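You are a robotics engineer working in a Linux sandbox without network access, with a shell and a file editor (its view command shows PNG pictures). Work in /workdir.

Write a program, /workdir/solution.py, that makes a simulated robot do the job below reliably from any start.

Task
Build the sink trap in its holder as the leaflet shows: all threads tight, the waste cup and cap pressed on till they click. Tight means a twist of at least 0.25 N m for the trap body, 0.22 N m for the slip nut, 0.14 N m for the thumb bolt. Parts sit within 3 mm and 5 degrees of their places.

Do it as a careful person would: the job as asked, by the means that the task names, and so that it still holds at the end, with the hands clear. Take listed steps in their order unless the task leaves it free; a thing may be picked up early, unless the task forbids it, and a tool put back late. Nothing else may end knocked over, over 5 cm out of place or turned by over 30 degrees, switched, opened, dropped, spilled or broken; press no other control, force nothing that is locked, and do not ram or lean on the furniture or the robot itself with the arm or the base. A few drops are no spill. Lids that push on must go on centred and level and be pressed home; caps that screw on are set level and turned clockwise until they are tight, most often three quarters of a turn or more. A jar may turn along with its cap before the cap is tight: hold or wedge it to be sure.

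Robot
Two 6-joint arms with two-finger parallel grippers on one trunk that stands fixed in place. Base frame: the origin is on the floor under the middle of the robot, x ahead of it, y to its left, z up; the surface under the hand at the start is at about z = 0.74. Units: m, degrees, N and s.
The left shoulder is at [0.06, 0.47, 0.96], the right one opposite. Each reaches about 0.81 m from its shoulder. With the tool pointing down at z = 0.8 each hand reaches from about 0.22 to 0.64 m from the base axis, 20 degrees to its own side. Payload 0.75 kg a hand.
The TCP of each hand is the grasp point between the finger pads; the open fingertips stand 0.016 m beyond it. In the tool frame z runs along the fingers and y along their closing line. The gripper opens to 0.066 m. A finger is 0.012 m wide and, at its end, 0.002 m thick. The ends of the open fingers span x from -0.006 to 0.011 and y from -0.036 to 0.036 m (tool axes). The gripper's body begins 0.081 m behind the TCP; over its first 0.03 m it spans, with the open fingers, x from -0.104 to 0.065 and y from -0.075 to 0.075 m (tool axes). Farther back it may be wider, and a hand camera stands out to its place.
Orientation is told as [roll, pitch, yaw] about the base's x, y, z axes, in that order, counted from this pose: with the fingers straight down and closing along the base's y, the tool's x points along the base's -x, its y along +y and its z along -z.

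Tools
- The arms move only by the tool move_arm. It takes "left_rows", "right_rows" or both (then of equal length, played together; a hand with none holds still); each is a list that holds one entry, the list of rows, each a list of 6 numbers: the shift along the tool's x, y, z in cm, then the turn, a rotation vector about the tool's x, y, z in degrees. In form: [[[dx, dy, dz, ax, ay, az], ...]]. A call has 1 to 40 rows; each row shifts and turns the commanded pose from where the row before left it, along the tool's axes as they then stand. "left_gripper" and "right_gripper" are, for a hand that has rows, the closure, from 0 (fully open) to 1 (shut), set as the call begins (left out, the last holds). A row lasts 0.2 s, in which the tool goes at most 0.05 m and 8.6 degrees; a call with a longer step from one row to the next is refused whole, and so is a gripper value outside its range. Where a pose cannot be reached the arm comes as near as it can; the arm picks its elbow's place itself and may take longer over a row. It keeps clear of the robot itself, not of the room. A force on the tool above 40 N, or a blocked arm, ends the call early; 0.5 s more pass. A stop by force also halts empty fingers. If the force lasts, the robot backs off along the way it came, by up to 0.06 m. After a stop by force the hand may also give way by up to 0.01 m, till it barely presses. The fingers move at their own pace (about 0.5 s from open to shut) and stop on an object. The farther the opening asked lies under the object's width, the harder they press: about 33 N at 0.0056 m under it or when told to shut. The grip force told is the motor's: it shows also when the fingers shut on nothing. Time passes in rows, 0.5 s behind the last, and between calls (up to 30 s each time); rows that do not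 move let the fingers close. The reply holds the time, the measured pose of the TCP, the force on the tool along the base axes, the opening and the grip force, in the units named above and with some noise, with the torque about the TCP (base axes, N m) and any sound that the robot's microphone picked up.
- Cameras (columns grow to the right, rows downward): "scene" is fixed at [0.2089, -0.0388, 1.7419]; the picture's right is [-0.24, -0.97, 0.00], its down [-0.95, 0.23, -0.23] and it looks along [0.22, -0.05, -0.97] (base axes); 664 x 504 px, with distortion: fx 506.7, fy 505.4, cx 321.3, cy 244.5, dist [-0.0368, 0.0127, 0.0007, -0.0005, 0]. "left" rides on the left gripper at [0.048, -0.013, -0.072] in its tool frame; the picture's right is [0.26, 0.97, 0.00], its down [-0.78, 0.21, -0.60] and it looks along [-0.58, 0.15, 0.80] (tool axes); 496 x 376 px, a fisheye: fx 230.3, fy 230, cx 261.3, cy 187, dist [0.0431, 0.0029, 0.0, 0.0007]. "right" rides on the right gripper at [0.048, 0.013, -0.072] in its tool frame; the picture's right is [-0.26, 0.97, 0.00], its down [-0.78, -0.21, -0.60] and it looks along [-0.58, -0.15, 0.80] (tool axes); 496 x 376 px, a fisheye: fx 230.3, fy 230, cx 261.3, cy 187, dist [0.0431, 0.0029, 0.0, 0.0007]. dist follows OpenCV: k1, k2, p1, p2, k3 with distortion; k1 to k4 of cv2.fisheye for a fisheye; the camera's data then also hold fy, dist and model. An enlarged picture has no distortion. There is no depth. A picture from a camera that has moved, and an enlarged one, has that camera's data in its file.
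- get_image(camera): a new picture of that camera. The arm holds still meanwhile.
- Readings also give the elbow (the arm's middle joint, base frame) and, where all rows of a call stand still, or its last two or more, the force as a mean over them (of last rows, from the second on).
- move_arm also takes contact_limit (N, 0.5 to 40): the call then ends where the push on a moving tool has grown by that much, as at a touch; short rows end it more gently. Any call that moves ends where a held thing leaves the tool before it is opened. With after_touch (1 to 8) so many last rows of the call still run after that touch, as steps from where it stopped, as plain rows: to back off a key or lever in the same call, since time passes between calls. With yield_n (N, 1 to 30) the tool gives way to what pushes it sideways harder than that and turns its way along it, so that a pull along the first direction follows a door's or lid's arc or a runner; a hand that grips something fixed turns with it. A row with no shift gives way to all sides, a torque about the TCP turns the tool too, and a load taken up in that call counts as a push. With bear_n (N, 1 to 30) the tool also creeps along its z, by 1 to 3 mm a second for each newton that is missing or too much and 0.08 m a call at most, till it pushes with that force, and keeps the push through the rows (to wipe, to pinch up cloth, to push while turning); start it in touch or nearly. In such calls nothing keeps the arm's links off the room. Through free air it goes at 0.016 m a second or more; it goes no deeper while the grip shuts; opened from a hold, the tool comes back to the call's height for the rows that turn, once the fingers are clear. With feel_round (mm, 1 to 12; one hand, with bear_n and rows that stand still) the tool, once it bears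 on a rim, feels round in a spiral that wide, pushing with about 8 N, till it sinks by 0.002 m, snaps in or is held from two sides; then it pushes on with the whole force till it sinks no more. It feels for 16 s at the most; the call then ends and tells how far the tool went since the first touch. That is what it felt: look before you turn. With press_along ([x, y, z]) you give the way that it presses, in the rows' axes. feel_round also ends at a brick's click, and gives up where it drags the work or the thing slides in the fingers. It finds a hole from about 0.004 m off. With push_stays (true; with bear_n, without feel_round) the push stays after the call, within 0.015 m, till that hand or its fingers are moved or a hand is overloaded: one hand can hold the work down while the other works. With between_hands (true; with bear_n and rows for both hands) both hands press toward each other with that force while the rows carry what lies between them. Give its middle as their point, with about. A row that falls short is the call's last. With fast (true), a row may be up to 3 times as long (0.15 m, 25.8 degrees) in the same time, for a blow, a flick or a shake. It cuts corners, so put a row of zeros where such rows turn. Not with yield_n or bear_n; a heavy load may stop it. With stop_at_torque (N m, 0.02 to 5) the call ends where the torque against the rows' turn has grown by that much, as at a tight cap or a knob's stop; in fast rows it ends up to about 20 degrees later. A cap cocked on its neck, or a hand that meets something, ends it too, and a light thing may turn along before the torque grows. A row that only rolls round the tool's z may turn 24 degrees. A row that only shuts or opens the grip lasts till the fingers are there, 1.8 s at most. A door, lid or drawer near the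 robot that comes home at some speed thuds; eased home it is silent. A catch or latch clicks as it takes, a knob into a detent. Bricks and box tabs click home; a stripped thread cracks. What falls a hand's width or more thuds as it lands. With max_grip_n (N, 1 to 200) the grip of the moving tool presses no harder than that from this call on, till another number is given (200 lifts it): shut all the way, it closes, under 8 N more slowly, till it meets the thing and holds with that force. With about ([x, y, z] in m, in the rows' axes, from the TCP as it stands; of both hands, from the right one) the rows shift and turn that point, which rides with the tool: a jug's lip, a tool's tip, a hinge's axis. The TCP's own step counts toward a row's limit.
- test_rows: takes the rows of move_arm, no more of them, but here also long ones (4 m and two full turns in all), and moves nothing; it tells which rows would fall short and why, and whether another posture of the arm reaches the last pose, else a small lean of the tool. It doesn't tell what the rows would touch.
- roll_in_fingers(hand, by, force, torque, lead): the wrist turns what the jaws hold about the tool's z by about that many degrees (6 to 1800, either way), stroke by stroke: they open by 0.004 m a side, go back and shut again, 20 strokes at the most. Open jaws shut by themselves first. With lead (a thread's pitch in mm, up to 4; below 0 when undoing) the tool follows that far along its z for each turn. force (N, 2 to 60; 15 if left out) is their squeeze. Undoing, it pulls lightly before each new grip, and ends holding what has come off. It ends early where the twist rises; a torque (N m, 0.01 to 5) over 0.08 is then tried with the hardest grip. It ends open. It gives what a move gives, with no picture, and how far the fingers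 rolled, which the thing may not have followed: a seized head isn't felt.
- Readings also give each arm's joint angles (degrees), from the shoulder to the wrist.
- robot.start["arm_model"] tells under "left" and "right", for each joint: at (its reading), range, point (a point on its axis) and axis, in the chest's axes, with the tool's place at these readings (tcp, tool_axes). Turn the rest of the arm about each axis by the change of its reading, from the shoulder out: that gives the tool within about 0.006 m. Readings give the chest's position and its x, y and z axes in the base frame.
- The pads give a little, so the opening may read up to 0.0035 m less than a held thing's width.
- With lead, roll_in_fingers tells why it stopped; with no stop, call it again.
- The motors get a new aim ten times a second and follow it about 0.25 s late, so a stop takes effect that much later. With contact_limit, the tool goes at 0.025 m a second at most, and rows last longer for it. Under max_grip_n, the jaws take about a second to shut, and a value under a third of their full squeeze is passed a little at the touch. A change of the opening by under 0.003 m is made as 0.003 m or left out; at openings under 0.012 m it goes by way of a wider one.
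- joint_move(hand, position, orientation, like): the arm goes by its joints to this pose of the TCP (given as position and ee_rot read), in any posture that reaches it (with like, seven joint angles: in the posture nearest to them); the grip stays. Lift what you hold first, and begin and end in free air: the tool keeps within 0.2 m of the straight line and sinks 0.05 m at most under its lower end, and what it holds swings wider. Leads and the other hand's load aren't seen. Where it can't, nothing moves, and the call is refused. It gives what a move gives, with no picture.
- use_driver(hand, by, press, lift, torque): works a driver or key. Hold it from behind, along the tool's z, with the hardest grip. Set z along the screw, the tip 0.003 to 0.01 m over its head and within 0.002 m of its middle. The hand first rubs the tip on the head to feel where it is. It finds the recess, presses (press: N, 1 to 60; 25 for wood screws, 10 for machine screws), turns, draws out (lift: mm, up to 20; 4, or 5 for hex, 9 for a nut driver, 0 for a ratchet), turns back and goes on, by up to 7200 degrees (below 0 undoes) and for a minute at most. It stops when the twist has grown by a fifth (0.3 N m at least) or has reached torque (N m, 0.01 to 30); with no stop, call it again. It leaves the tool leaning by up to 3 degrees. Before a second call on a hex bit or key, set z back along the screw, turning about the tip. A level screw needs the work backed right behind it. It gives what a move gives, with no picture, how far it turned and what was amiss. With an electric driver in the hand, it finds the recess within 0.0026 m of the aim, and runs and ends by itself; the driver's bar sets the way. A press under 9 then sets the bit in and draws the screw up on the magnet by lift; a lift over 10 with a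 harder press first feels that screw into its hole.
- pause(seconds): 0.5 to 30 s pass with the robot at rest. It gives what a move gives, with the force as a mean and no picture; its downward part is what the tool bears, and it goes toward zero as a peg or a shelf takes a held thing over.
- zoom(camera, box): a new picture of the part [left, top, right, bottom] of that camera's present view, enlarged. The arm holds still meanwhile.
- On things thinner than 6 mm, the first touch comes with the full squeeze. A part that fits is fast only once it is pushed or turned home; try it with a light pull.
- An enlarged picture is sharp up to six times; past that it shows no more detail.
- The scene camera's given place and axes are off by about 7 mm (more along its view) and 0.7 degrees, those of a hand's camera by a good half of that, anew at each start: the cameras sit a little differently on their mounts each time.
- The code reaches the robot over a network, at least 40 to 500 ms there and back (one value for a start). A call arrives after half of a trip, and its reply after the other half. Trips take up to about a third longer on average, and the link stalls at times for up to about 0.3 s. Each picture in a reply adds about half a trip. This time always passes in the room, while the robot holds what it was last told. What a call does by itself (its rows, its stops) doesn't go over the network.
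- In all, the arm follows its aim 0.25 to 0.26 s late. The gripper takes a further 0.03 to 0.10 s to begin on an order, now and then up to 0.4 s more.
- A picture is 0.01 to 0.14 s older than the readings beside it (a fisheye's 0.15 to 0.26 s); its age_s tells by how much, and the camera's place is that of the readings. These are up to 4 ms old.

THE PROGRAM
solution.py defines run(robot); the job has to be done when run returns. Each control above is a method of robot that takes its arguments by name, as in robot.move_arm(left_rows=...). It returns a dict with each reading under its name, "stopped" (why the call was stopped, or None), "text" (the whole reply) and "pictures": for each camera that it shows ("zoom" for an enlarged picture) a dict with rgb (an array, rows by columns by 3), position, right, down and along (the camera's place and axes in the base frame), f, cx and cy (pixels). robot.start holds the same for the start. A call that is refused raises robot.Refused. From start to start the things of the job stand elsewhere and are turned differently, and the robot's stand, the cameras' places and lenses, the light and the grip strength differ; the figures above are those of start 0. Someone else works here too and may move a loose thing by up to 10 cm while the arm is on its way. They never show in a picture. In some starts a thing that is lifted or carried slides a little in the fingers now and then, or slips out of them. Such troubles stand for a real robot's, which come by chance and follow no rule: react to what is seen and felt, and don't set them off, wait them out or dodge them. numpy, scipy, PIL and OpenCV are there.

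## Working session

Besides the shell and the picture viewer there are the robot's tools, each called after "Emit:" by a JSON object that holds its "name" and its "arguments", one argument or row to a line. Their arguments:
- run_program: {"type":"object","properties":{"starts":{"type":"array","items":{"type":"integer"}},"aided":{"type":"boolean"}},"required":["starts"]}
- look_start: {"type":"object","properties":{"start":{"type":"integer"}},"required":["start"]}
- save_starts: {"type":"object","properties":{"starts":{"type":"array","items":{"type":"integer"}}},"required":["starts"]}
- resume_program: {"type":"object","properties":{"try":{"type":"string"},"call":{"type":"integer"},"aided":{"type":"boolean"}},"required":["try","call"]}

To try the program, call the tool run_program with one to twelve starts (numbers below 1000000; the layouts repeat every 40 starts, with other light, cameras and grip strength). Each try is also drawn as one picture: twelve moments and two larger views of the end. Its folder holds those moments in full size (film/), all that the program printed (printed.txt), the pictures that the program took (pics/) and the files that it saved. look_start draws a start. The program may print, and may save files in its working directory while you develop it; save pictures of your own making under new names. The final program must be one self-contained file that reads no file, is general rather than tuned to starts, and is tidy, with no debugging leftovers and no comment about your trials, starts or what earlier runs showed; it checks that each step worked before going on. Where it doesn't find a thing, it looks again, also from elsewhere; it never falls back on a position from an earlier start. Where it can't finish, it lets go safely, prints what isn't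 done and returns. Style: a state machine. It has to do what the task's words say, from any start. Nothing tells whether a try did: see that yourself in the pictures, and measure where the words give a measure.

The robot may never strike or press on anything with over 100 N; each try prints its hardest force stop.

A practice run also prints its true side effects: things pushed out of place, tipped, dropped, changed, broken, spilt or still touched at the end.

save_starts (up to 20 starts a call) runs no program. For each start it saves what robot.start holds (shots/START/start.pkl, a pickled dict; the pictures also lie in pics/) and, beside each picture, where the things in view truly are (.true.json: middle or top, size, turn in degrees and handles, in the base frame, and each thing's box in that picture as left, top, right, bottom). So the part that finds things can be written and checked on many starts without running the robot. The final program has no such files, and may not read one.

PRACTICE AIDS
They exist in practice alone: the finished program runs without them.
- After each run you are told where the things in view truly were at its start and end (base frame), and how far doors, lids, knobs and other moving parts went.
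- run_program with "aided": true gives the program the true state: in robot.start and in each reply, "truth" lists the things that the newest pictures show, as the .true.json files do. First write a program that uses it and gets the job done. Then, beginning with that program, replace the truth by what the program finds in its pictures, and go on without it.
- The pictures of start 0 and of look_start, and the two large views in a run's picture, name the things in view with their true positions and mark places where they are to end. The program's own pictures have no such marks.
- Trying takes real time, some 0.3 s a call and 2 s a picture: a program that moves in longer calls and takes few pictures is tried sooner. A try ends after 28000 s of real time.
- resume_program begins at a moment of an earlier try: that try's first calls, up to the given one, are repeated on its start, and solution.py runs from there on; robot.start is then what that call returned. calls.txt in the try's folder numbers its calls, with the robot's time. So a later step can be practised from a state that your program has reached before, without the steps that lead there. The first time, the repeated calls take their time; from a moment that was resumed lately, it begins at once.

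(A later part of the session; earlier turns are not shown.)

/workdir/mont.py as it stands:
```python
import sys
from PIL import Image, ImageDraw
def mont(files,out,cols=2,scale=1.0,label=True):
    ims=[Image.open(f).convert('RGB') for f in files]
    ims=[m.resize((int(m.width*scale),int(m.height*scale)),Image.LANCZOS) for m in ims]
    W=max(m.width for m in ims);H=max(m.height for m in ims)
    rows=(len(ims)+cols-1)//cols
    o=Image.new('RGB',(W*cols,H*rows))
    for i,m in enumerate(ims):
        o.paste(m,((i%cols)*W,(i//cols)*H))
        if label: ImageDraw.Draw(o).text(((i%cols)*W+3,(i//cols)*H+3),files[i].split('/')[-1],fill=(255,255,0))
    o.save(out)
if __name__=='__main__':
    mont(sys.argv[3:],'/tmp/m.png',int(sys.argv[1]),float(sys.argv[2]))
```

View /tmp/m.png

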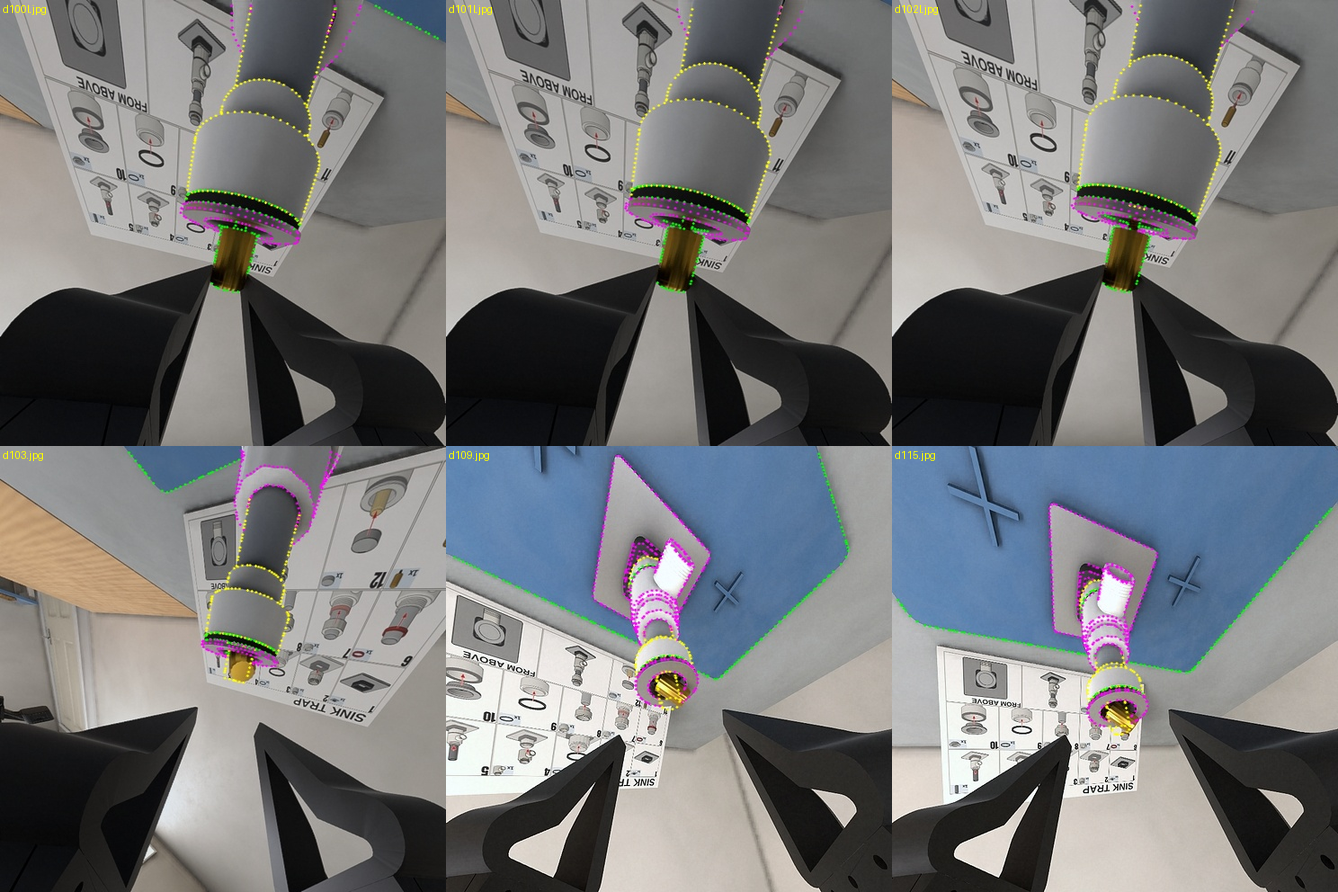

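```bash
cd /workdir; f=runs/042_start275/out.txt; n=$(grep -n "upper sealing ring: done" $f | cut -d: -f1); tail -n +$n $f | grep -v "glide" | cut -c1-175 | head -150
```

```text
## upper sealing ring: done
plan [waste strainer] call 455 t940.1 real 2093 cpu 69
  pick right 36 cost 0.0 at [ 512.9 -283.1  748. ] tilt 0 
take [waste strainer] call 455 t940.1 real 2093 cpu 69
   SOUND 456 ['heard: thud']
    travel#457 r 2 to[   5.   44.   74.   37.   74. -117.] off[-0.2 -0.1  0.3  0.2 -0.3 -0.8]
  look81 r q0.63 st0.37 d0.3° [-1.   0.3  0.3] focus0.83 [-0.4  0.6  0.2] 1° err[-0.1 -0.7  0.8] tilt 1/0 0.4s
  look82 r q0.62 st0.37 d0.1° [-0.2 -0.2 -0. ] focus0.81 [-0.1 -0.4  0.4] 0° err[-0.2 -1.   1.2] tilt 1/0 0.3s
    squeeze#464 w57.7 gf33.0
   load83 q0.77 w57.7 [-0.   0.3  0. ] [-1.6 -0.3  1. ] err[-0.1 -1.2  0.2] tilt 0/1
insert [waste strainer] call 466 t964.7 real 2137 cpu 70
    travel#468 r 3 to[ 55.  24.  72. -29.  63.  55.] off[ 0.3 -0.1 -0.1 -0.2  0.1  0.6]
  look84 FAILED
## waste strainer: the right hand's camera does not see what it should
recover [waste strainer] call 469 t975.5 real 2156 cpu 71
survey [waste strainer] call 470 t978.4 real 2160 cpu 71
    travel#471 r 1 to[ -9.  -9. 106.   2.  73. -10.] off[-0.1 -0.8 -0.2  0.2  0.1 -0.1]
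    waste strainer MISSING
    thumb bolt err[ 0.4 -1.6 -0.4] tilt 90/90
    waste cap err[-0.  -0.7 -0.1] tilt 0/0
plan [waste strainer] call 482 t984.0 real 2188 cpu 74
    travel#483 r 2 to[ 60.  22.  81. -30.  64.  69.] off[ 0.5  0.2 -0.  -0.3  0.3  0.5]
  look85 r q0.58 st0.48 d0.2° [ 1.3  0.4 -0.6] top err[ -2.2  30.6 155.2] tilt 1/103 0.7s
   load86 q0.81 w57.7 [ 0.3  0.2 -0.2] [ 0.1 -0.2  0.3] err[-0.3 -0.8  0.7] tilt 4/4
insert [waste strainer] call 485 t996.4 real 2205 cpu 75
    travel#486 r 2 to[ 34.  29.  64.  34.  73. -71.] off[ 0.5 -0.2  0.3 -0.3 -0.1 -0.1]
  look87 FAILED
## waste strainer: the right hand's camera does not see what it should
recover [waste strainer] call 487 t1006.2 real 2226 cpu 77
survey [waste strainer] call 488 t1009.3 real 2231 cpu 77
    travel#489 r 1 to[ -9.  -9. 106.   2.  73. -10.] off[-0.5 -0.7 -0.2  0.2  0.1 -0.5]
    waste strainer MISSING
    thumb bolt err[ 0.4 -1.6 -0.4] tilt 90/90
    waste cap err[-0.  -0.7 -0.1] tilt 0/0
plan [waste strainer] call 500 t1015.2 real 2261 cpu 80
    travel#501 r 1 to[ 63.  17.  89. -32.  63.  73.] off[ 0.3  0.7 -0.3 -0.   0.1  0.6]
  look88 r q0.66 st0.56 d0.2° [-0.   0.3 -0.2] top err[   1.    29.4  155.6] tilt 1/103 0.2s
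   load89 q0.81 w57.7 [ 0.1 -0.1 -0.1] [ 0.2 -0.1  0. ] err[ 0.5 -0.5  0.7] tilt 5/4
stage [waste strainer] call 503 t1027.4 real 2276 cpu 81
    travel#505 r 2 to[  12.   44.   79.   41.   68. -115.] off[-0.4 -0.   0.2  0.  -0.1 -0.4]
  look90 r q0.52 st0.39 d0.8° [ 0.2 -1.9  0.4] top err[ -0.1  31.1 155.1] tilt 0/103 0.5s
   load90 q0.78 w57.7 [-0.3 -0.   0.2] [ 0.2  0.2 -0.2] err[ 0.2 -3.4 -0.5] tilt 1/0
  look91 r q0.53 st0.45 d0.2° [ 0.1  0.1 -0.1] top err[ -0.1  30.3 155.3] tilt 0/103 0.4s
   load91 q0.81 w57.7 [ 0.2  0.  -0.1] [ 0.   0.  -0.1] err[ 0.9 -3.6 -0.6] tilt 0/1
plan [waste strainer] call 513 t1052.1 real 2315 cpu 82
  pick right 28 cost 0.1 at [ 498.5 -250.5  748. ] tilt 0 
take [waste strainer] call 513 t1052.1 real 2315 cpu 82
    travel#515 r 2 to[ 40.  36.  85. -32.  62. 100.] off[ 0.1  0.   0.2 -0.  -0.1  0.3]
  look92 r q0.86 st0.22 d0.3° [ 0.3  0.5 -0.1] focus0.83 [ 0.3  1.5 -0.2] 2° err[ 0.6 -2.   0.3] tilt 2/0 0.3s
  look93 r q0.82 st0.00 d0.1° [ 0.1 -0.1  0. ] focus0.84 [ 0.   0.2 -0.1] 2° err[ 0.3 -1.7  0.2] tilt 1/0 0.3s
    squeeze#532 w58.0 gf33.0
   load94 q0.86 w58.0 [ 0.1  0.7 -0. ] [-0.1  0.1 -0.7] err[-0.2 -1.1 -0.5] tilt 1/0
insert [waste strainer] call 534 t1093.6 real 2432 cpu 84
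    travel#535 r 2 to[ 50.  25.  67. -14.  64.  30.] off[ 0.3  0.1  0.6  0.3 -0.3  0.4]
  look95 FAILED
## waste strainer: the right hand's camera does not see what it should
recover [waste strainer] call 537 t1101.9 real 2449 cpu 85
survey [waste strainer] call 538 t1104.8 real 2453 cpu 85
    travel#539 r 1 to[ -9.  -9. 106.   2.  73. -10.] off[-0.3 -0.2 -0.5  0.5  0.1 -0.4]
    waste strainer MISSING
    thumb bolt err[ 0.5 -1.7 -0.4] tilt 90/90
    waste cap err[ 0.1 -1.8 -0.1] tilt 0/0
plan [waste strainer] call 550 t1110.1 real 2481 cpu 88
    travel#551 r 1 to[ 48.   9. 101. -13.  42.  24.] off[ 0.5  0.6 -0.4 -0.4  0.4  0.5]
  look96 r q0.53 st0.44 d0.2° [-0.9  0.2  0.7] top err[ -0.4  29.1 155.3] tilt 1/103 0.6s
   load97 q0.82 w58.0 [ 0.1  0.1 -0. ] [ 0.  -0.   0.1] err[-0.  -1.7  0.9] tilt 3/3
insert [waste strainer] call 553 t1121.4 real 2498 cpu 89
    travel#554 r 2 to[ 51.  25.  67. -15.  64.  31.] off[ 0.  -0.   0.5  0.2 -0.3 -0.2]
  look98 FAILED
## waste strainer: the right hand's camera does not see what it should
recover [waste strainer] call 555 t1126.5 real 2506 cpu 89
survey [waste strainer] call 556 t1129.2 real 2510 cpu 89
    travel#557 r 1 to[ -9.  -9. 106.   2.  73. -10.] off[-0.4 -0.4 -0.2  0.3 -0.  -0.4]
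    waste strainer MISSING
    thumb bolt err[ 0.5 -1.7 -0.4] tilt 90/90
    waste cap err[ 0.  -1.8 -0.1] tilt 0/0
plan [waste strainer] call 568 t1134.5 real 2537 cpu 92
    travel#569 r 2 to[ 69.  26.  84. -47.  62.  87.] off[ 0.4  0.3  0.3  0.1  0.   0.1]
  look99 r q0.69 st0.62 d0.1° [-0.4  0.3 -0.2] top err[   1.5   26.8  155. ] tilt 0/103 0.2s
   load100 q0.84 w58.0 [ 0.1  0.1 -0. ] [ 0.1 -0.  -0.1] err[-0.9 -0.9 -0.1] tilt 15/15
stage [waste strainer] call 571 t1147.0 real 2553 cpu 93
    travel#572 r 3 to[ 36.  35.  92. -37.  47.  89.] off[ 0.2  0.1 -0.  -0.2  0.2  0.1]
  look101 r q0.90 st0.00 d0.1° [ 0.4  0.   0.1] top err[   1.5   27.2  155.3] tilt 0/103 0.1s
   load101 q0.83 w58.0 [-0.1  0.1  0.1] [-0.  -0.   0.1] err[-0.2  0.1  0.5] tilt 0/0
  look102 r q0.63 st0.00 d0.0° [ 0.2 -0.4 -0.5] top err[   1.5   27.2  155.3] tilt 0/103 0.3s
   load102 q0.80 w58.0 [-0.1 -0.   0. ] [-0.1 -0.   0.1] err[ 0.3 -0.6  0.2] tilt 0/0
plan [waste strainer] call 579 t1164.9 real 2581 cpu 94
  pick right 36 cost 0.4 at [ 498.  -250.8  748. ] tilt 0 
take [waste strainer] call 579 t1164.9 real 2581 cpu 94
    travel#581 r 1 to[   8.   42.   78.   39.   71. -115.] off[ 0.   0.1 -0.4 -0.   0.1 -0. ]
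  look103 r q0.64 st0.37 d0.4° [-0.9  2.1  0.7] focus0.85 [ 0.4  0.3  0.4] 1° err[ 0.1 -0.5  0.9] tilt 1/0 0.3s
  look104 r q0.59 st0.44 d0.1° [-0.8  0.3 -0.4] focus0.82 [-0.3  0.2 -0. ] 0° err[-0.1 -0.3  0.9] tilt 0/0 0.3s
    squeeze#587 w58.0 gf33.3
   load105 q0.77 w58.0 [ 0.4  0.5 -0.3] [ 0.5 -0.5 -1.1] err[-0.6 -0.8  1.1] tilt 1/1
insert [waste strainer] call 589 t1187.6 real 2616 cpu 95
    travel#590 r 3 to[ 51.  20.  77. -20.  53.  35.] off[ 0.3  0.1  0.1 -0.1  0.   0.4]
  look106 FAILED
## waste strainer: the right hand's camera does not see what it should
recover [waste strainer] call 591 t1196.8 real 2634 cpu 96
survey [waste strainer] call 592 t1199.7 real 2637 cpu 96
    travel#593 r 1 to[ -9.  -9. 106.   2.  73. -10.] off[-0.2 -0.2 -0.6  0.5  0.2 -0.3]
    waste strainer MISSING
    thumb bolt err[ 0.5 -1.7 -0.4] tilt 90/90
    waste cap err[ 0.  -1.8 -0.1] tilt 0/0
plan [waste strainer] call 604 t1205.4 real 2664 cpu 99
    travel#605 r 2 to[ 67.  23.  79. -31.  68.  75.] off[ 0.4  0.2  0.1 -0.   0.1  0.3]
  look107 r q0.74 st0.64 d0.1° [ 1.4 -0.6 -0.3] top err[ -0.5  27.1 155.2] tilt 1/103 0.3s
   load108 q0.80 w58.0 [ 0.2  0.2 -0.1] [ 0.2 -0.2  0.2] err[-0.7 -0.2  1. ] tilt 5/5
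insert [waste strainer] call 607 t1218.5 real 2680 cpu 100
    travel#608 r 2 to[ 57.  29.  64. -33.  73.  70.] off[ 0.2 -0.4  0.6 -0.  -0.2 -0.2]
  look109 FAILED
## waste strainer: the right hand's camera does not see what it should
recover [waste strainer] call 609 t1222.8 real 2688 cpu 101
survey [waste strainer] call 610 t1225.8 real 2692 cpu 101
    travel#611 r 1 to[ -9.  -9. 106.   2.  73. -10.] off[-0.5 -0.1 -0.6  0.2  0.2 -0.7]
    waste strainer MISSING
    thumb bolt err[ 0.4 -1.7 -0.4] tilt 90/90
    waste cap err[-0.  -1.8 -0.1] tilt 0/0
plan [waste strainer] call 622 t1231.1 real 2723 cpu 106
    travel#623 r 1 to[ 64.   9. 101. -33.  61.  76.] off[ 0.6  0.2  0.  -0.1  0.1  0.5]
  look110 r q0.75 st0.64 d0.2° [ 0.3 -0.5 -0. ] top err[ -0.3  29.  155.2] tilt 0/103 0.2s
   load111 q0.82 w58.0 [ 0.2 -0.  -0.2] [ 0.  -0.1  0.2] err[-0.4 -0.7  0.9] tilt 5/5
stage [waste strainer] call 625 t1245.4 real 2743 cpu 107
    travel#627 r 2 to[  12.   39.   89.   46.   57. -108.] off[-0.1  0.3 -0.2  0.1  0.1 -0.4]
  look112 r q0.51 st0.45 d0.4° [-0.1 -0.2 -1.4] top err[ -1.3  27.8 155.2] tilt 1/103 0.8s
   load112 q0.77 w58.0 [-0.4  0.1  0.3] [ 0.3  0.2 -0.4] err[ 1.  -2.2 -0.3] tilt 1/0
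  look113 r q0.57 st0.50 d0.2° [ 0.7  0.2 -0.3] top err[ -2.1  27.4 155.2] tilt 1/103 0.5s
   load113 q0.80 w58.0 [ 0.2 -0.1 -0.1] [-0.1 -0.   0.1] err[ 1.4 -1.3 -0.6] tilt 0/1
plan [waste strainer] call 634 t1268.8 real 2782 cpu 110
  pick right 36 cost 0.5 at [ 497.8 -252.1  748. ] tilt 0 
take [waste strainer] call 634 t1268.8 real 2782 cpu 110
    travel#636 r 1 to[ 41.  26. 109. -55.  37.  97.] off[ 0.  -0.3  0.3 -0.9 -0.1  0.9]
  look114 r q0.76 st0.40 d0.0° [-1.   0.   0.9] focus0.74 [-0.5  0.3 -0.1] 1° err[ 1.  -0.7  0.4] tilt 1/0 0.4s
  look115 r q0.72 st0.00 d0.0° [ 0.4 -0.1  0.4] focus0.65 [-0.4  0.   0.2] 0° err[ 0.6 -0.7  0.6] tilt 1/0 0.5s
    squeeze#646 w57.7 gf32.7
   load116 q0.79 w57.7 [-0.4 -0.2  0.2] [-3.1  0.   2.3] err[ 0.9 -1.  -0.1] tilt 0/0
insert [waste strainer] call 648 t1298.2 real 2825 cpu 111
    travel#649 r 2 to[ 55.  24.  71. -29.  64.  55.] off[ 0.3 -0.   0.4  0.1  0.1  0. ]
  look117 r q0.53 st0.46 d0.3° [ 0.1 -0.4  0.3] top err[ -0.8  23.3 154.2] tilt 1/103 0.9s
   load117 q0.81 w57.7 [-0.   0.1  0. ] [-0.1  0.  -0. ] err[ 0.3 -1.3  0.8] tilt 0/0
  look118 r q0.52 st0.45 d0.0° [-0.2  0.1  0.1] top err[ -1.2  22.7 154.3] tilt 0/103 0.9s
   load118 q0.82 w57.7 [-0.1 -0.   0.1] [ 0. -0. -0.] err[-0.1 -1.   0.3] tilt 1/1
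  look119 r q0.51 st0.44 d0.0° [-0.1 -0.2  0. ] top err[ -0.8  22.5 154.3] tilt 0/103 1.0s
   load119 q0.80 w57.7 [-0. -0. -0.] [ 0.  0. -0.] err[ 0.  -1.8  0.5] tilt 0/0
   SOUND 659 ['heard: thud']
inspect [waste strainer] call 660 t1322.9 real 2868 cpu 115
  look120 r q0.60 st0.53 d0.0° [-0.3 -0.   0. ] focus0.56 [-2.5  0.5 -1. ] 2° err[  0.6  -8.2 107.6] tilt 1/4 1.4s
  sits True [ -0.5   1.1 198.2] level 199.0 tilt 0.7
tick_off [waste strainer] call 661 t1322.9 real 2871 cpu 117
## waste strainer: done
```

```bash
cd /workdir; f=runs/042_start275/out.txt; n=$(grep -n "waste cup: done" $f | cut -d: -f1); tail -n +$n $f | cut -c1-175 | head -62; sed -n 450,460p runs/042_start275/calls.txt | cut -c1-200; ls runs/042_start275/L | grep job | tr '\n' ' '
```

```text
## waste cup: done
plan [upper sealing ring] call 435 t904.9 real 2029 cpu 66
  pick right 36 cost 0.0 at [ 394.1 -195.1  755.5] tilt 0 
take [upper sealing ring] call 435 t904.9 real 2029 cpu 66
    travel#436 r 2 to[ 59.  26. 111. -47.  54. 119.] off[ 0.   0.3 -0.4  0.2  0.3 -0. ]
  look74 r q0.82 st0.78 d0.1° [ 0.7 -0.6 -0.4] focus0.88 [ 0.7 -0.  -0.3] 0° err[ 0.8 -0.1  0. ] tilt 0/0 0.4s
    glide#438 z35.4 [ 2.4  0.2 -0.4] 0.3° F[ 0.4  1.  -1.5]
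  look75 r q0.85 st0.90 d0.2° [ 0.2 -0.2  0.1] focus0.88 [ 0.1  0.1  0. ] 0° err[ 0.8  0.   0. ] tilt 0/0 0.3s
    glide#440 z22.9 [ 1.   0.3  0.1] 0.3° F[-0.3 -1.5 -1.9]
    glide#441 z12.8 [ 0.  -0.5 -0.4] 0.4° F[-0.9 -1.2 -1.2]
    squeeze#442 w2.9 gf33.1
    glide#443 z50.4 [ 1.2  0.8  1.8] 0.3° F[-1.   0.2 -0.4]
   load76 q0.83 w2.9 [-2.9 -0.2  1.4] [-0.5  1.  -2.3] err[ 0.6  0.   0.5] tilt 3/4
insert [upper sealing ring] call 444 t922.4 real 2055 cpu 68
    travel#445 r 2 to[ 56.  28.  68. -34.  75.  68.] off[-0.   0.  -0.2  0.1  0.  -0.1]
  look77 r q0.85 st0.83 d0.2° [-0.   0.6  0.5] top err[ 0.8  0.3  0.2] tilt 0/0 0.2s
   load77 q0.78 w3.1 [-0.3 -0.   0.3] [-0.1  0.  -0. ] err[ 0.9 -0.2  0.9] tilt 1/1
    glide#447 z230.2 [-0.5 -0.8  0.1] 0.1° F[-1.6 -0.2 -0.5]
  look78 r q0.84 st0.84 d0.1° [-0.   0.1 -0.1] top err[ 0.8  0.3  0.3] tilt 0/0 0.2s
   load78 q0.79 w2.9 [-0.2  0.1  0.1] [-0.   0.  -0.1] err[ 0.1 -0.5  0.6] tilt 0/0
    glide#449 z221.0 [-0.8  0.1 -1.2] 0.2° F[ 2.1  4.   1. ]
    glide#450 z222.7 [-0.4  0.2  0.5] 0.1° F[-2.2 -2.1 -1.9]
  look79 r q0.85 st0.85 d0.0° [-0.1 -0.   0. ] top err[ 0.8  0.4  0.2] tilt 0/0 0.1s
   load79 q0.80 w2.9 [-0.1 -0.   0. ] [-0.  -0.  -0.1] err[ 0.2 -0.5  0.2] tilt 0/0
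    glide#452 z219.2 [ 0.1  0.6  0.1] 0.1° F[ 1.5  1.7  0. ]
    glide#454 z270.9 [-1.1  1.5  1.7] 0.6° F[ 1.7  3.9  1.4]
inspect [upper sealing ring] call 454 t940.1 real 2091 cpu 69
  look80 r q0.85 st0.84 d0.1° [-0.4  0.   0.1] focus0.85 [-0.2  0.8 -0.3] 1° err[ 0.5  0.2  0.2] tilt 1/0 0.3s
  sits True [   0.2    0.7  209.2] level 209.4 tilt 1.0
tick_off [upper sealing ring] call 455 t940.1 real 2093 cpu 69
## upper sealing ring: done
plan [waste strainer] call 455 t940.1 real 2093 cpu 69
  pick right 36 cost 0.0 at [ 512.9 -283.1  748. ] tilt 0 
take [waste strainer] call 455 t940.1 real 2093 cpu 69
   SOUND 456 ['heard: thud']
    travel#457 r 2 to[   5.   44.   74.   37.   74. -117.] off[-0.2 -0.1  0.3  0.2 -0.3 -0.8]
  look81 r q0.63 st0.37 d0.3° [-1.   0.3  0.3] focus0.83 [-0.4  0.6  0.2] 1° err[-0.1 -0.7  0.8] tilt 1/0 0.4s
    glide#459 z41.9 [ 2.6 -1.6  1.4] 0.6° F[ 1.1 -0.6 -0.9]
  look82 r q0.62 st0.37 d0.1° [-0.2 -0.2 -0. ] focus0.81 [-0.1 -0.4  0.4] 0° err[-0.2 -1.   1.2] tilt 1/0 0.3s
    glide#461 z28.3 [ 1.6 -0.2  0.2] 0.4° F[-2.  -0.3  0.2]
    glide#462 z28.2 [ 0.8 -0.5  0.2] 0.2° F[-0.3 -0.7 -1.8]
    glide#463 z19.6 [ 0.2 -0.   1.2] 0.0° F[-2.5 -0.3  0.3]
    squeeze#464 w57.7 gf33.0
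    glide#465 z59.6 [ 1.3 -0.1  0.5] 0.5° F[ 2.   0.6 -1.1]
   load83 q0.77 w57.7 [-0.   0.3  0. ] [-1.6 -0.3  1. ] err[-0.1 -1.2  0.2] tilt 0/1
insert [waste strainer] call 466 t964.7 real 2137 cpu 70
    travel#468 r 3 to[ 55.  24.  72. -29.  63.  55.] off[ 0.3 -0.1 -0.1 -0.2  0.1  0.6]
  look84 FAILED
## waste strainer: the right hand's camera does not see what it should
recover [waste strainer] call 469 t975.5 real 2156 cpu 71
    glide#470 z272.3 [-2.8  2.  -1. ] 0.1° F[ 2.2  3.8  0.8]
survey [waste strainer] call 470 t978.4 real 2160 cpu 71
    travel#471 r 1 to[ -9.  -9. 106.   2.  73. -10.] off[-0.1 -0.8 -0.2  0.2  0.1 -0.1]
    waste strainer MISSING
    thumb bolt err[ 0.4 -1.6 -0.4] tilt 90/90
    waste cap err[-0.  -0.7 -0.1] tilt 0/0
plan [waste strainer] call 482 t984.0 real 2188 cpu 74
    travel#483 r 2 to[ 60.  22.  81. -30.  64.  69.] off[ 0.5  0.2 -0.  -0.3  0.3  0.5]
  look85 r q0.58 st0.48 d0.2° [ 1.3  0.4 -0.6] top err[ -2.2  30.6 155.2] tilt 1/103 0.7s
   load86 q0.81 w57.7 [ 0.3  0.2 -0.2] [ 0.1 -0.2  0.3] err[-0.3 -0.8  0.7] tilt 4/4
insert [waste strainer] call 485 t996.4 real 2205 cpu 75
    travel#486 r 2 to[ 34.  29.  64.  34.  73. -71.] off[ 0.5 -0.2  0.3 -0.3 -0.1 -0.1]
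450 933.6 s move_arm
451 933.9 s zoom
452 935.8 s move_arm
453 937.1 s move_arm
454 940.1 s move_arm
455 940.3 s zoom
456 949.7 s move_arm
457 951.2 s move_arm
458 951.4 s zoom
459 954.3 s move_arm
460 954.5 s zoom
job104.pkl job122.pkl job123.pkl job18.pkl job217.pkl job218.pkl job228.pkl job246.pkl job247.pkl job261.pkl job281.pkl job282.pkl job293.pkl job311.pkl job312.pkl job34.pkl job401.pkl job402.pkl job414.pkl job434.pkl job435.pkl job444.pkl job454.pkl job455.pkl job46.pkl job466.pkl job469.pkl job47.pkl job482.pkl job485.pkl job487.pkl job500.pkl job513.pkl job534.pkl job537.pkl job550.pkl job553.pkl job555.pkl job568.pkl job57.pkl job579.pkl job589.pkl job591.pkl job604.pkl job607.pkl job609.pkl job622.pkl job634.pkl job648.pkl job660.pkl job661.pkl job680.pkl job691.pkl job694.pkl job707.pkl job710.pkl job712.pkl job725.pkl job73.pkl job739.pkl job74.pkl job748.pkl job750.pkl job763.pkl job766.pkl job768.pkl job781.pkl job793.pkl job806.pkl job832.pkl job836.pkl job845.pkl job859.pkl job863.pkl job866.pkl job880.pkl job882.pkl job887.pkl job896.pkl job910.pkl job916.pkl job919.pkl job93.pkl job933.pkl job935.pkl job940.pkl job943.pkl job957.pkl job959.pkl job962.pkl 
```

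```bash
cd /workdir; L=runs/042_start275/L; python3 mont.py 3 0.9 $L/d78l.jpg $L/d79l.jpg $L/d80.jpg $L/d81.jpg $L/d85.jpg $L/d120.jpg; grep -n "def hand_balls" -A32 src/*.py | cut -d- -f3- ; grep -n "def link_balls" -A16 src/*.py | cut -d- -f3-
```

```text
src/b_shapes.py:227:def hand_balls(width):
    finger = FINGER_BALLS + (0, width / 2, 0, 0)
    return np.vstack([finger, finger * (1, -1, 1, 1), PALM_BALLS])


def link_balls(side, joints):
    """Centres of the balls along the forearm and the upper arm."""
    frames = link_frames(side, joints)
    along = np.linspace(0.15, 1, 6)[:, None]
    return np.concatenate([apply(frames[2], (1 - along) * (FOREARM, 0, 0)),
                           apply(frames[1], along[4:] * (ELBOW_OFFSET, 0, UPPER_ARM))], -2)


class Balls:
    """A shape made of balls, for distances alone."""

    def __init__(self, centres, radii):
        self.centres, self.radii = centres, radii
        self.bounds = (centres - radii[:, None]).min(0), (centres + radii[:, None]).max(0)

    def distance(self, points):
        squares = (points ** 2).sum(1)[:, None] - 2 * points @ self.centres.T + (self.centres ** 2).sum(1)
        return (np.sqrt(abs(squares)) - self.radii).min(1)


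src/b_shapes.py:232:def link_balls(side, joints):
    """Centres of the balls along the forearm and the upper arm."""
    frames = link_frames(side, joints)
    along = np.linspace(0.15, 1, 6)[:, None]
    return np.concatenate([apply(frames[2], (1 - along) * (FOREARM, 0, 0)),
                           apply(frames[1], along[4:] * (ELBOW_OFFSET, 0, UPPER_ARM))], -2)


class Balls:
    """A shape made of balls, for distances alone."""

    def __init__(self, centres, radii):
        self.centres, self.radii = centres, radii
        self.bounds = (centres - radii[:, None]).min(0), (centres + radii[:, None]).max(0)

    def distance(self, points):
        squares = (points ** 2).sum(1)[:, None] - 2 * points @ self.centres.T + (self.centres ** 2).sum(1)
```

View /tmp/m.png

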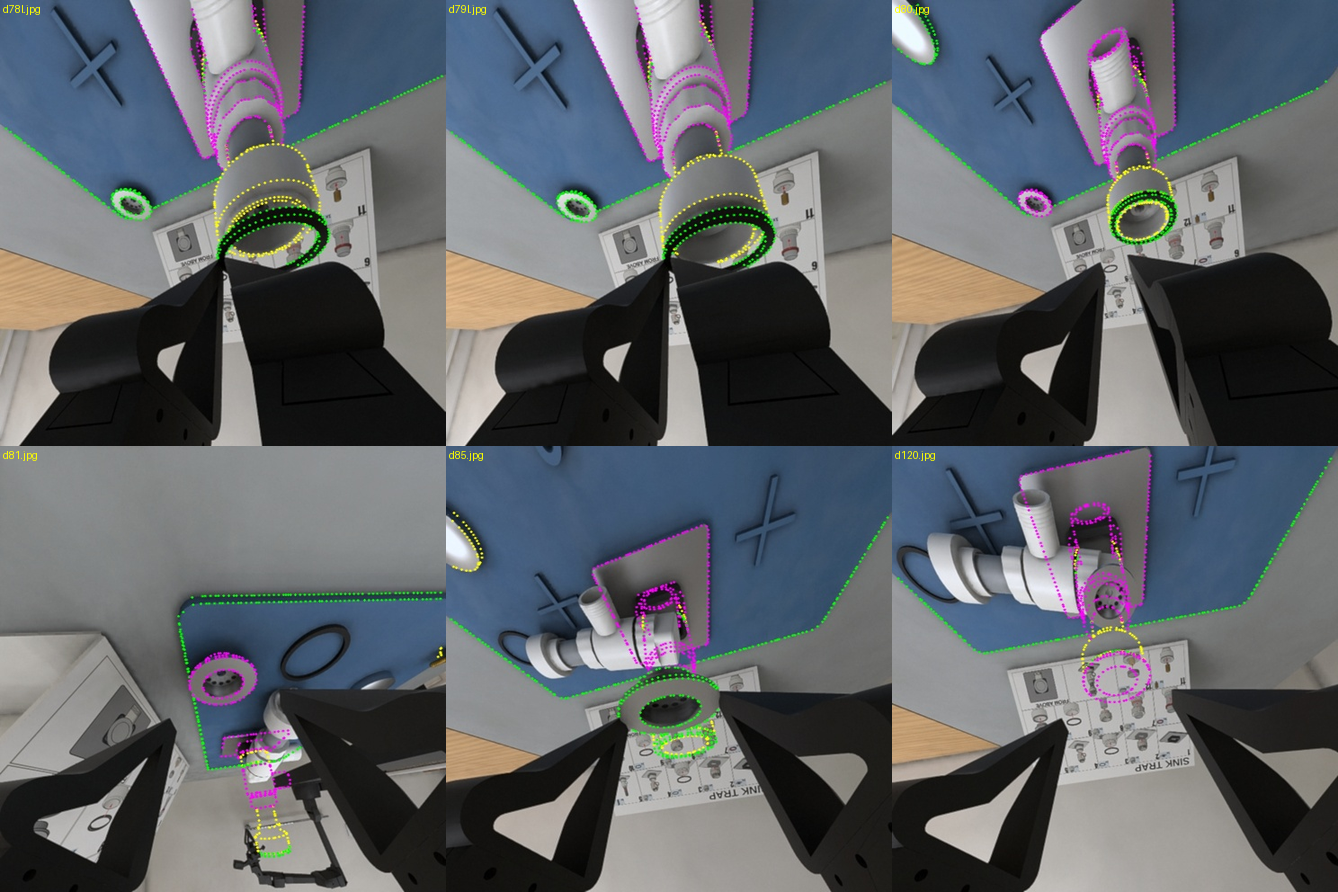

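```bash
cd /workdir; grep -n "FINGER_BALLS\b" -B3 -A22 src/b_shapes.py | sed -n 1,45p; cat test/p217.py | head -20; ls runs/042_start275/film runs/042_start275 | head -40
```

```text
212-
213-
214-# Balls (x, y, z, radius) that stand in for the hand when paths are checked.
215:FINGER_BALLS = np.array([
216-    (-1, 0.5, 16, 0), (8, 0.5, 16, 0), (-1, 3, 16, 0), (8, 3, 16, 0), (-1, 4.5, 5, 3.5), (8, 4.5, 5, 3.5),
217-    (-3.5, 7.5, -7, 5.5), (11, 7.5, -7, 5.5), (-7, 12, -23, 8.5), (14, 12, -23, 8.5),
218-    (-11, 18, -43, 13), (18, 18, -43, 13), (-8, 19, -66, 15), (15, 19, -66, 15)]) * MM
219-PALM_BALLS = np.array(
220-    [(x, y, -97, 26) for x in (-8, 10) for y in (-58, -20, 20, 58)]
221-    + [(x, y, z, 26) for x in (-88, -52) for y in (-10, 10) for z in (-96, -124)]
222-    + [(50, y, z, 22) for y in (-16, 16) for z in (-78, -102)]
223-    + [(0, 0, z, 46) for z in (-140, -175, -210)]) * MM
224-LINK_RADIUS = 50 * MM
225-
226-
227-def hand_balls(width):
228:    finger = FINGER_BALLS + (0, width / 2, 0, 0)
229-    return np.vstack([finger, finger * (1, -1, 1, 1), PALM_BALLS])
230-
231-
232-def link_balls(side, joints):
233-    """Centres of the balls along the forearm and the upper arm."""
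234-    frames = link_frames(side, joints)
235-    along = np.linspace(0.15, 1, 6)[:, None]
236-    return np.concatenate([apply(frames[2], (1 - along) * (FOREARM, 0, 0)),
237-                           apply(frames[1], along[4:] * (ELBOW_OFFSET, 0, UPPER_ARM))], -2)
238-
239-
240-class Balls:
241-    """A shape made of balls, for distances alone."""
242-
243-    def __init__(self, centres, radii):
244-        self.centres, self.radii = centres, radii
245-        self.bounds = (centres - radii[:, None]).min(0), (centres + radii[:, None]).max(0)
246-
247-    def distance(self, points):
248-        squares = (points ** 2).sum(1)[:, None] - 2 * points @ self.centres.T + (self.centres ** 2).sum(1)
249-        return (np.sqrt(abs(squares)) - self.radii).min(1)
250-
exec(open('/workdir/test/replay.py').read())
link=RLink(); job,*rest=undump('/workdir/runs/039_start217/L/job89.pkl',link); print(rest)
st=undump('/workdir/runs/039_start217/L/021l.pkl',link); link.readings=st[-1]
w=job.world; P=job.planner; part=PARTS['trap body']; arm=job.pick.arm
print(arm.load.pose, inverse(arm.load.pose)[:3,3]*1e3, (inverse(job.pick.pose)@job.pick.tool)[:3,3]*1e3)
print('planned', (inverse(job.pick.pose)@job.pick.tool).round(3)); print('held', inverse(arm.load.pose).round(3))
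print('width',arm.width, job.pick.grip.opening)
for h in (0,3,9,21):
    rest=raised(job.pick.rest,h*MM)
    tools=part.alike(rest)@inverse(arm.load.pose)
    j=arm.solve(tools); c,r=arm.balls(j,arm.width+16*MM)
    near=[Thing(part.name,part.shape,rest)]
    cl=clearance(c,r,near); g=c[...,2]-r-w.ground_level(c.reshape(-1,3))
    print(h, strain(j), 'part clearance',((cl-0.3*r+0.5*MM).min()*1e3), np.argmin(cl-0.3*r), 'ground',(g-0.3*r+.5*MM).min()*1e3, P.resting_costs(arm,part,rest,tools,arm.width+16*MM))
print(np.round(hand_balls(arm.width+16*MM)*1e3,1))
runs/042_start275:
L
calls.txt
film
film.png
out.txt
pics
printed.txt
solution.py

runs/042_start275/film:
00_0s.png
01_68s.png
02_112s.png
03_200s.png
04_324s.png
05_446s.png
06_695s.png
07_905s.png
08_1121s.png
09_1382s.png
10_1624s.png
11_1991s.png
```

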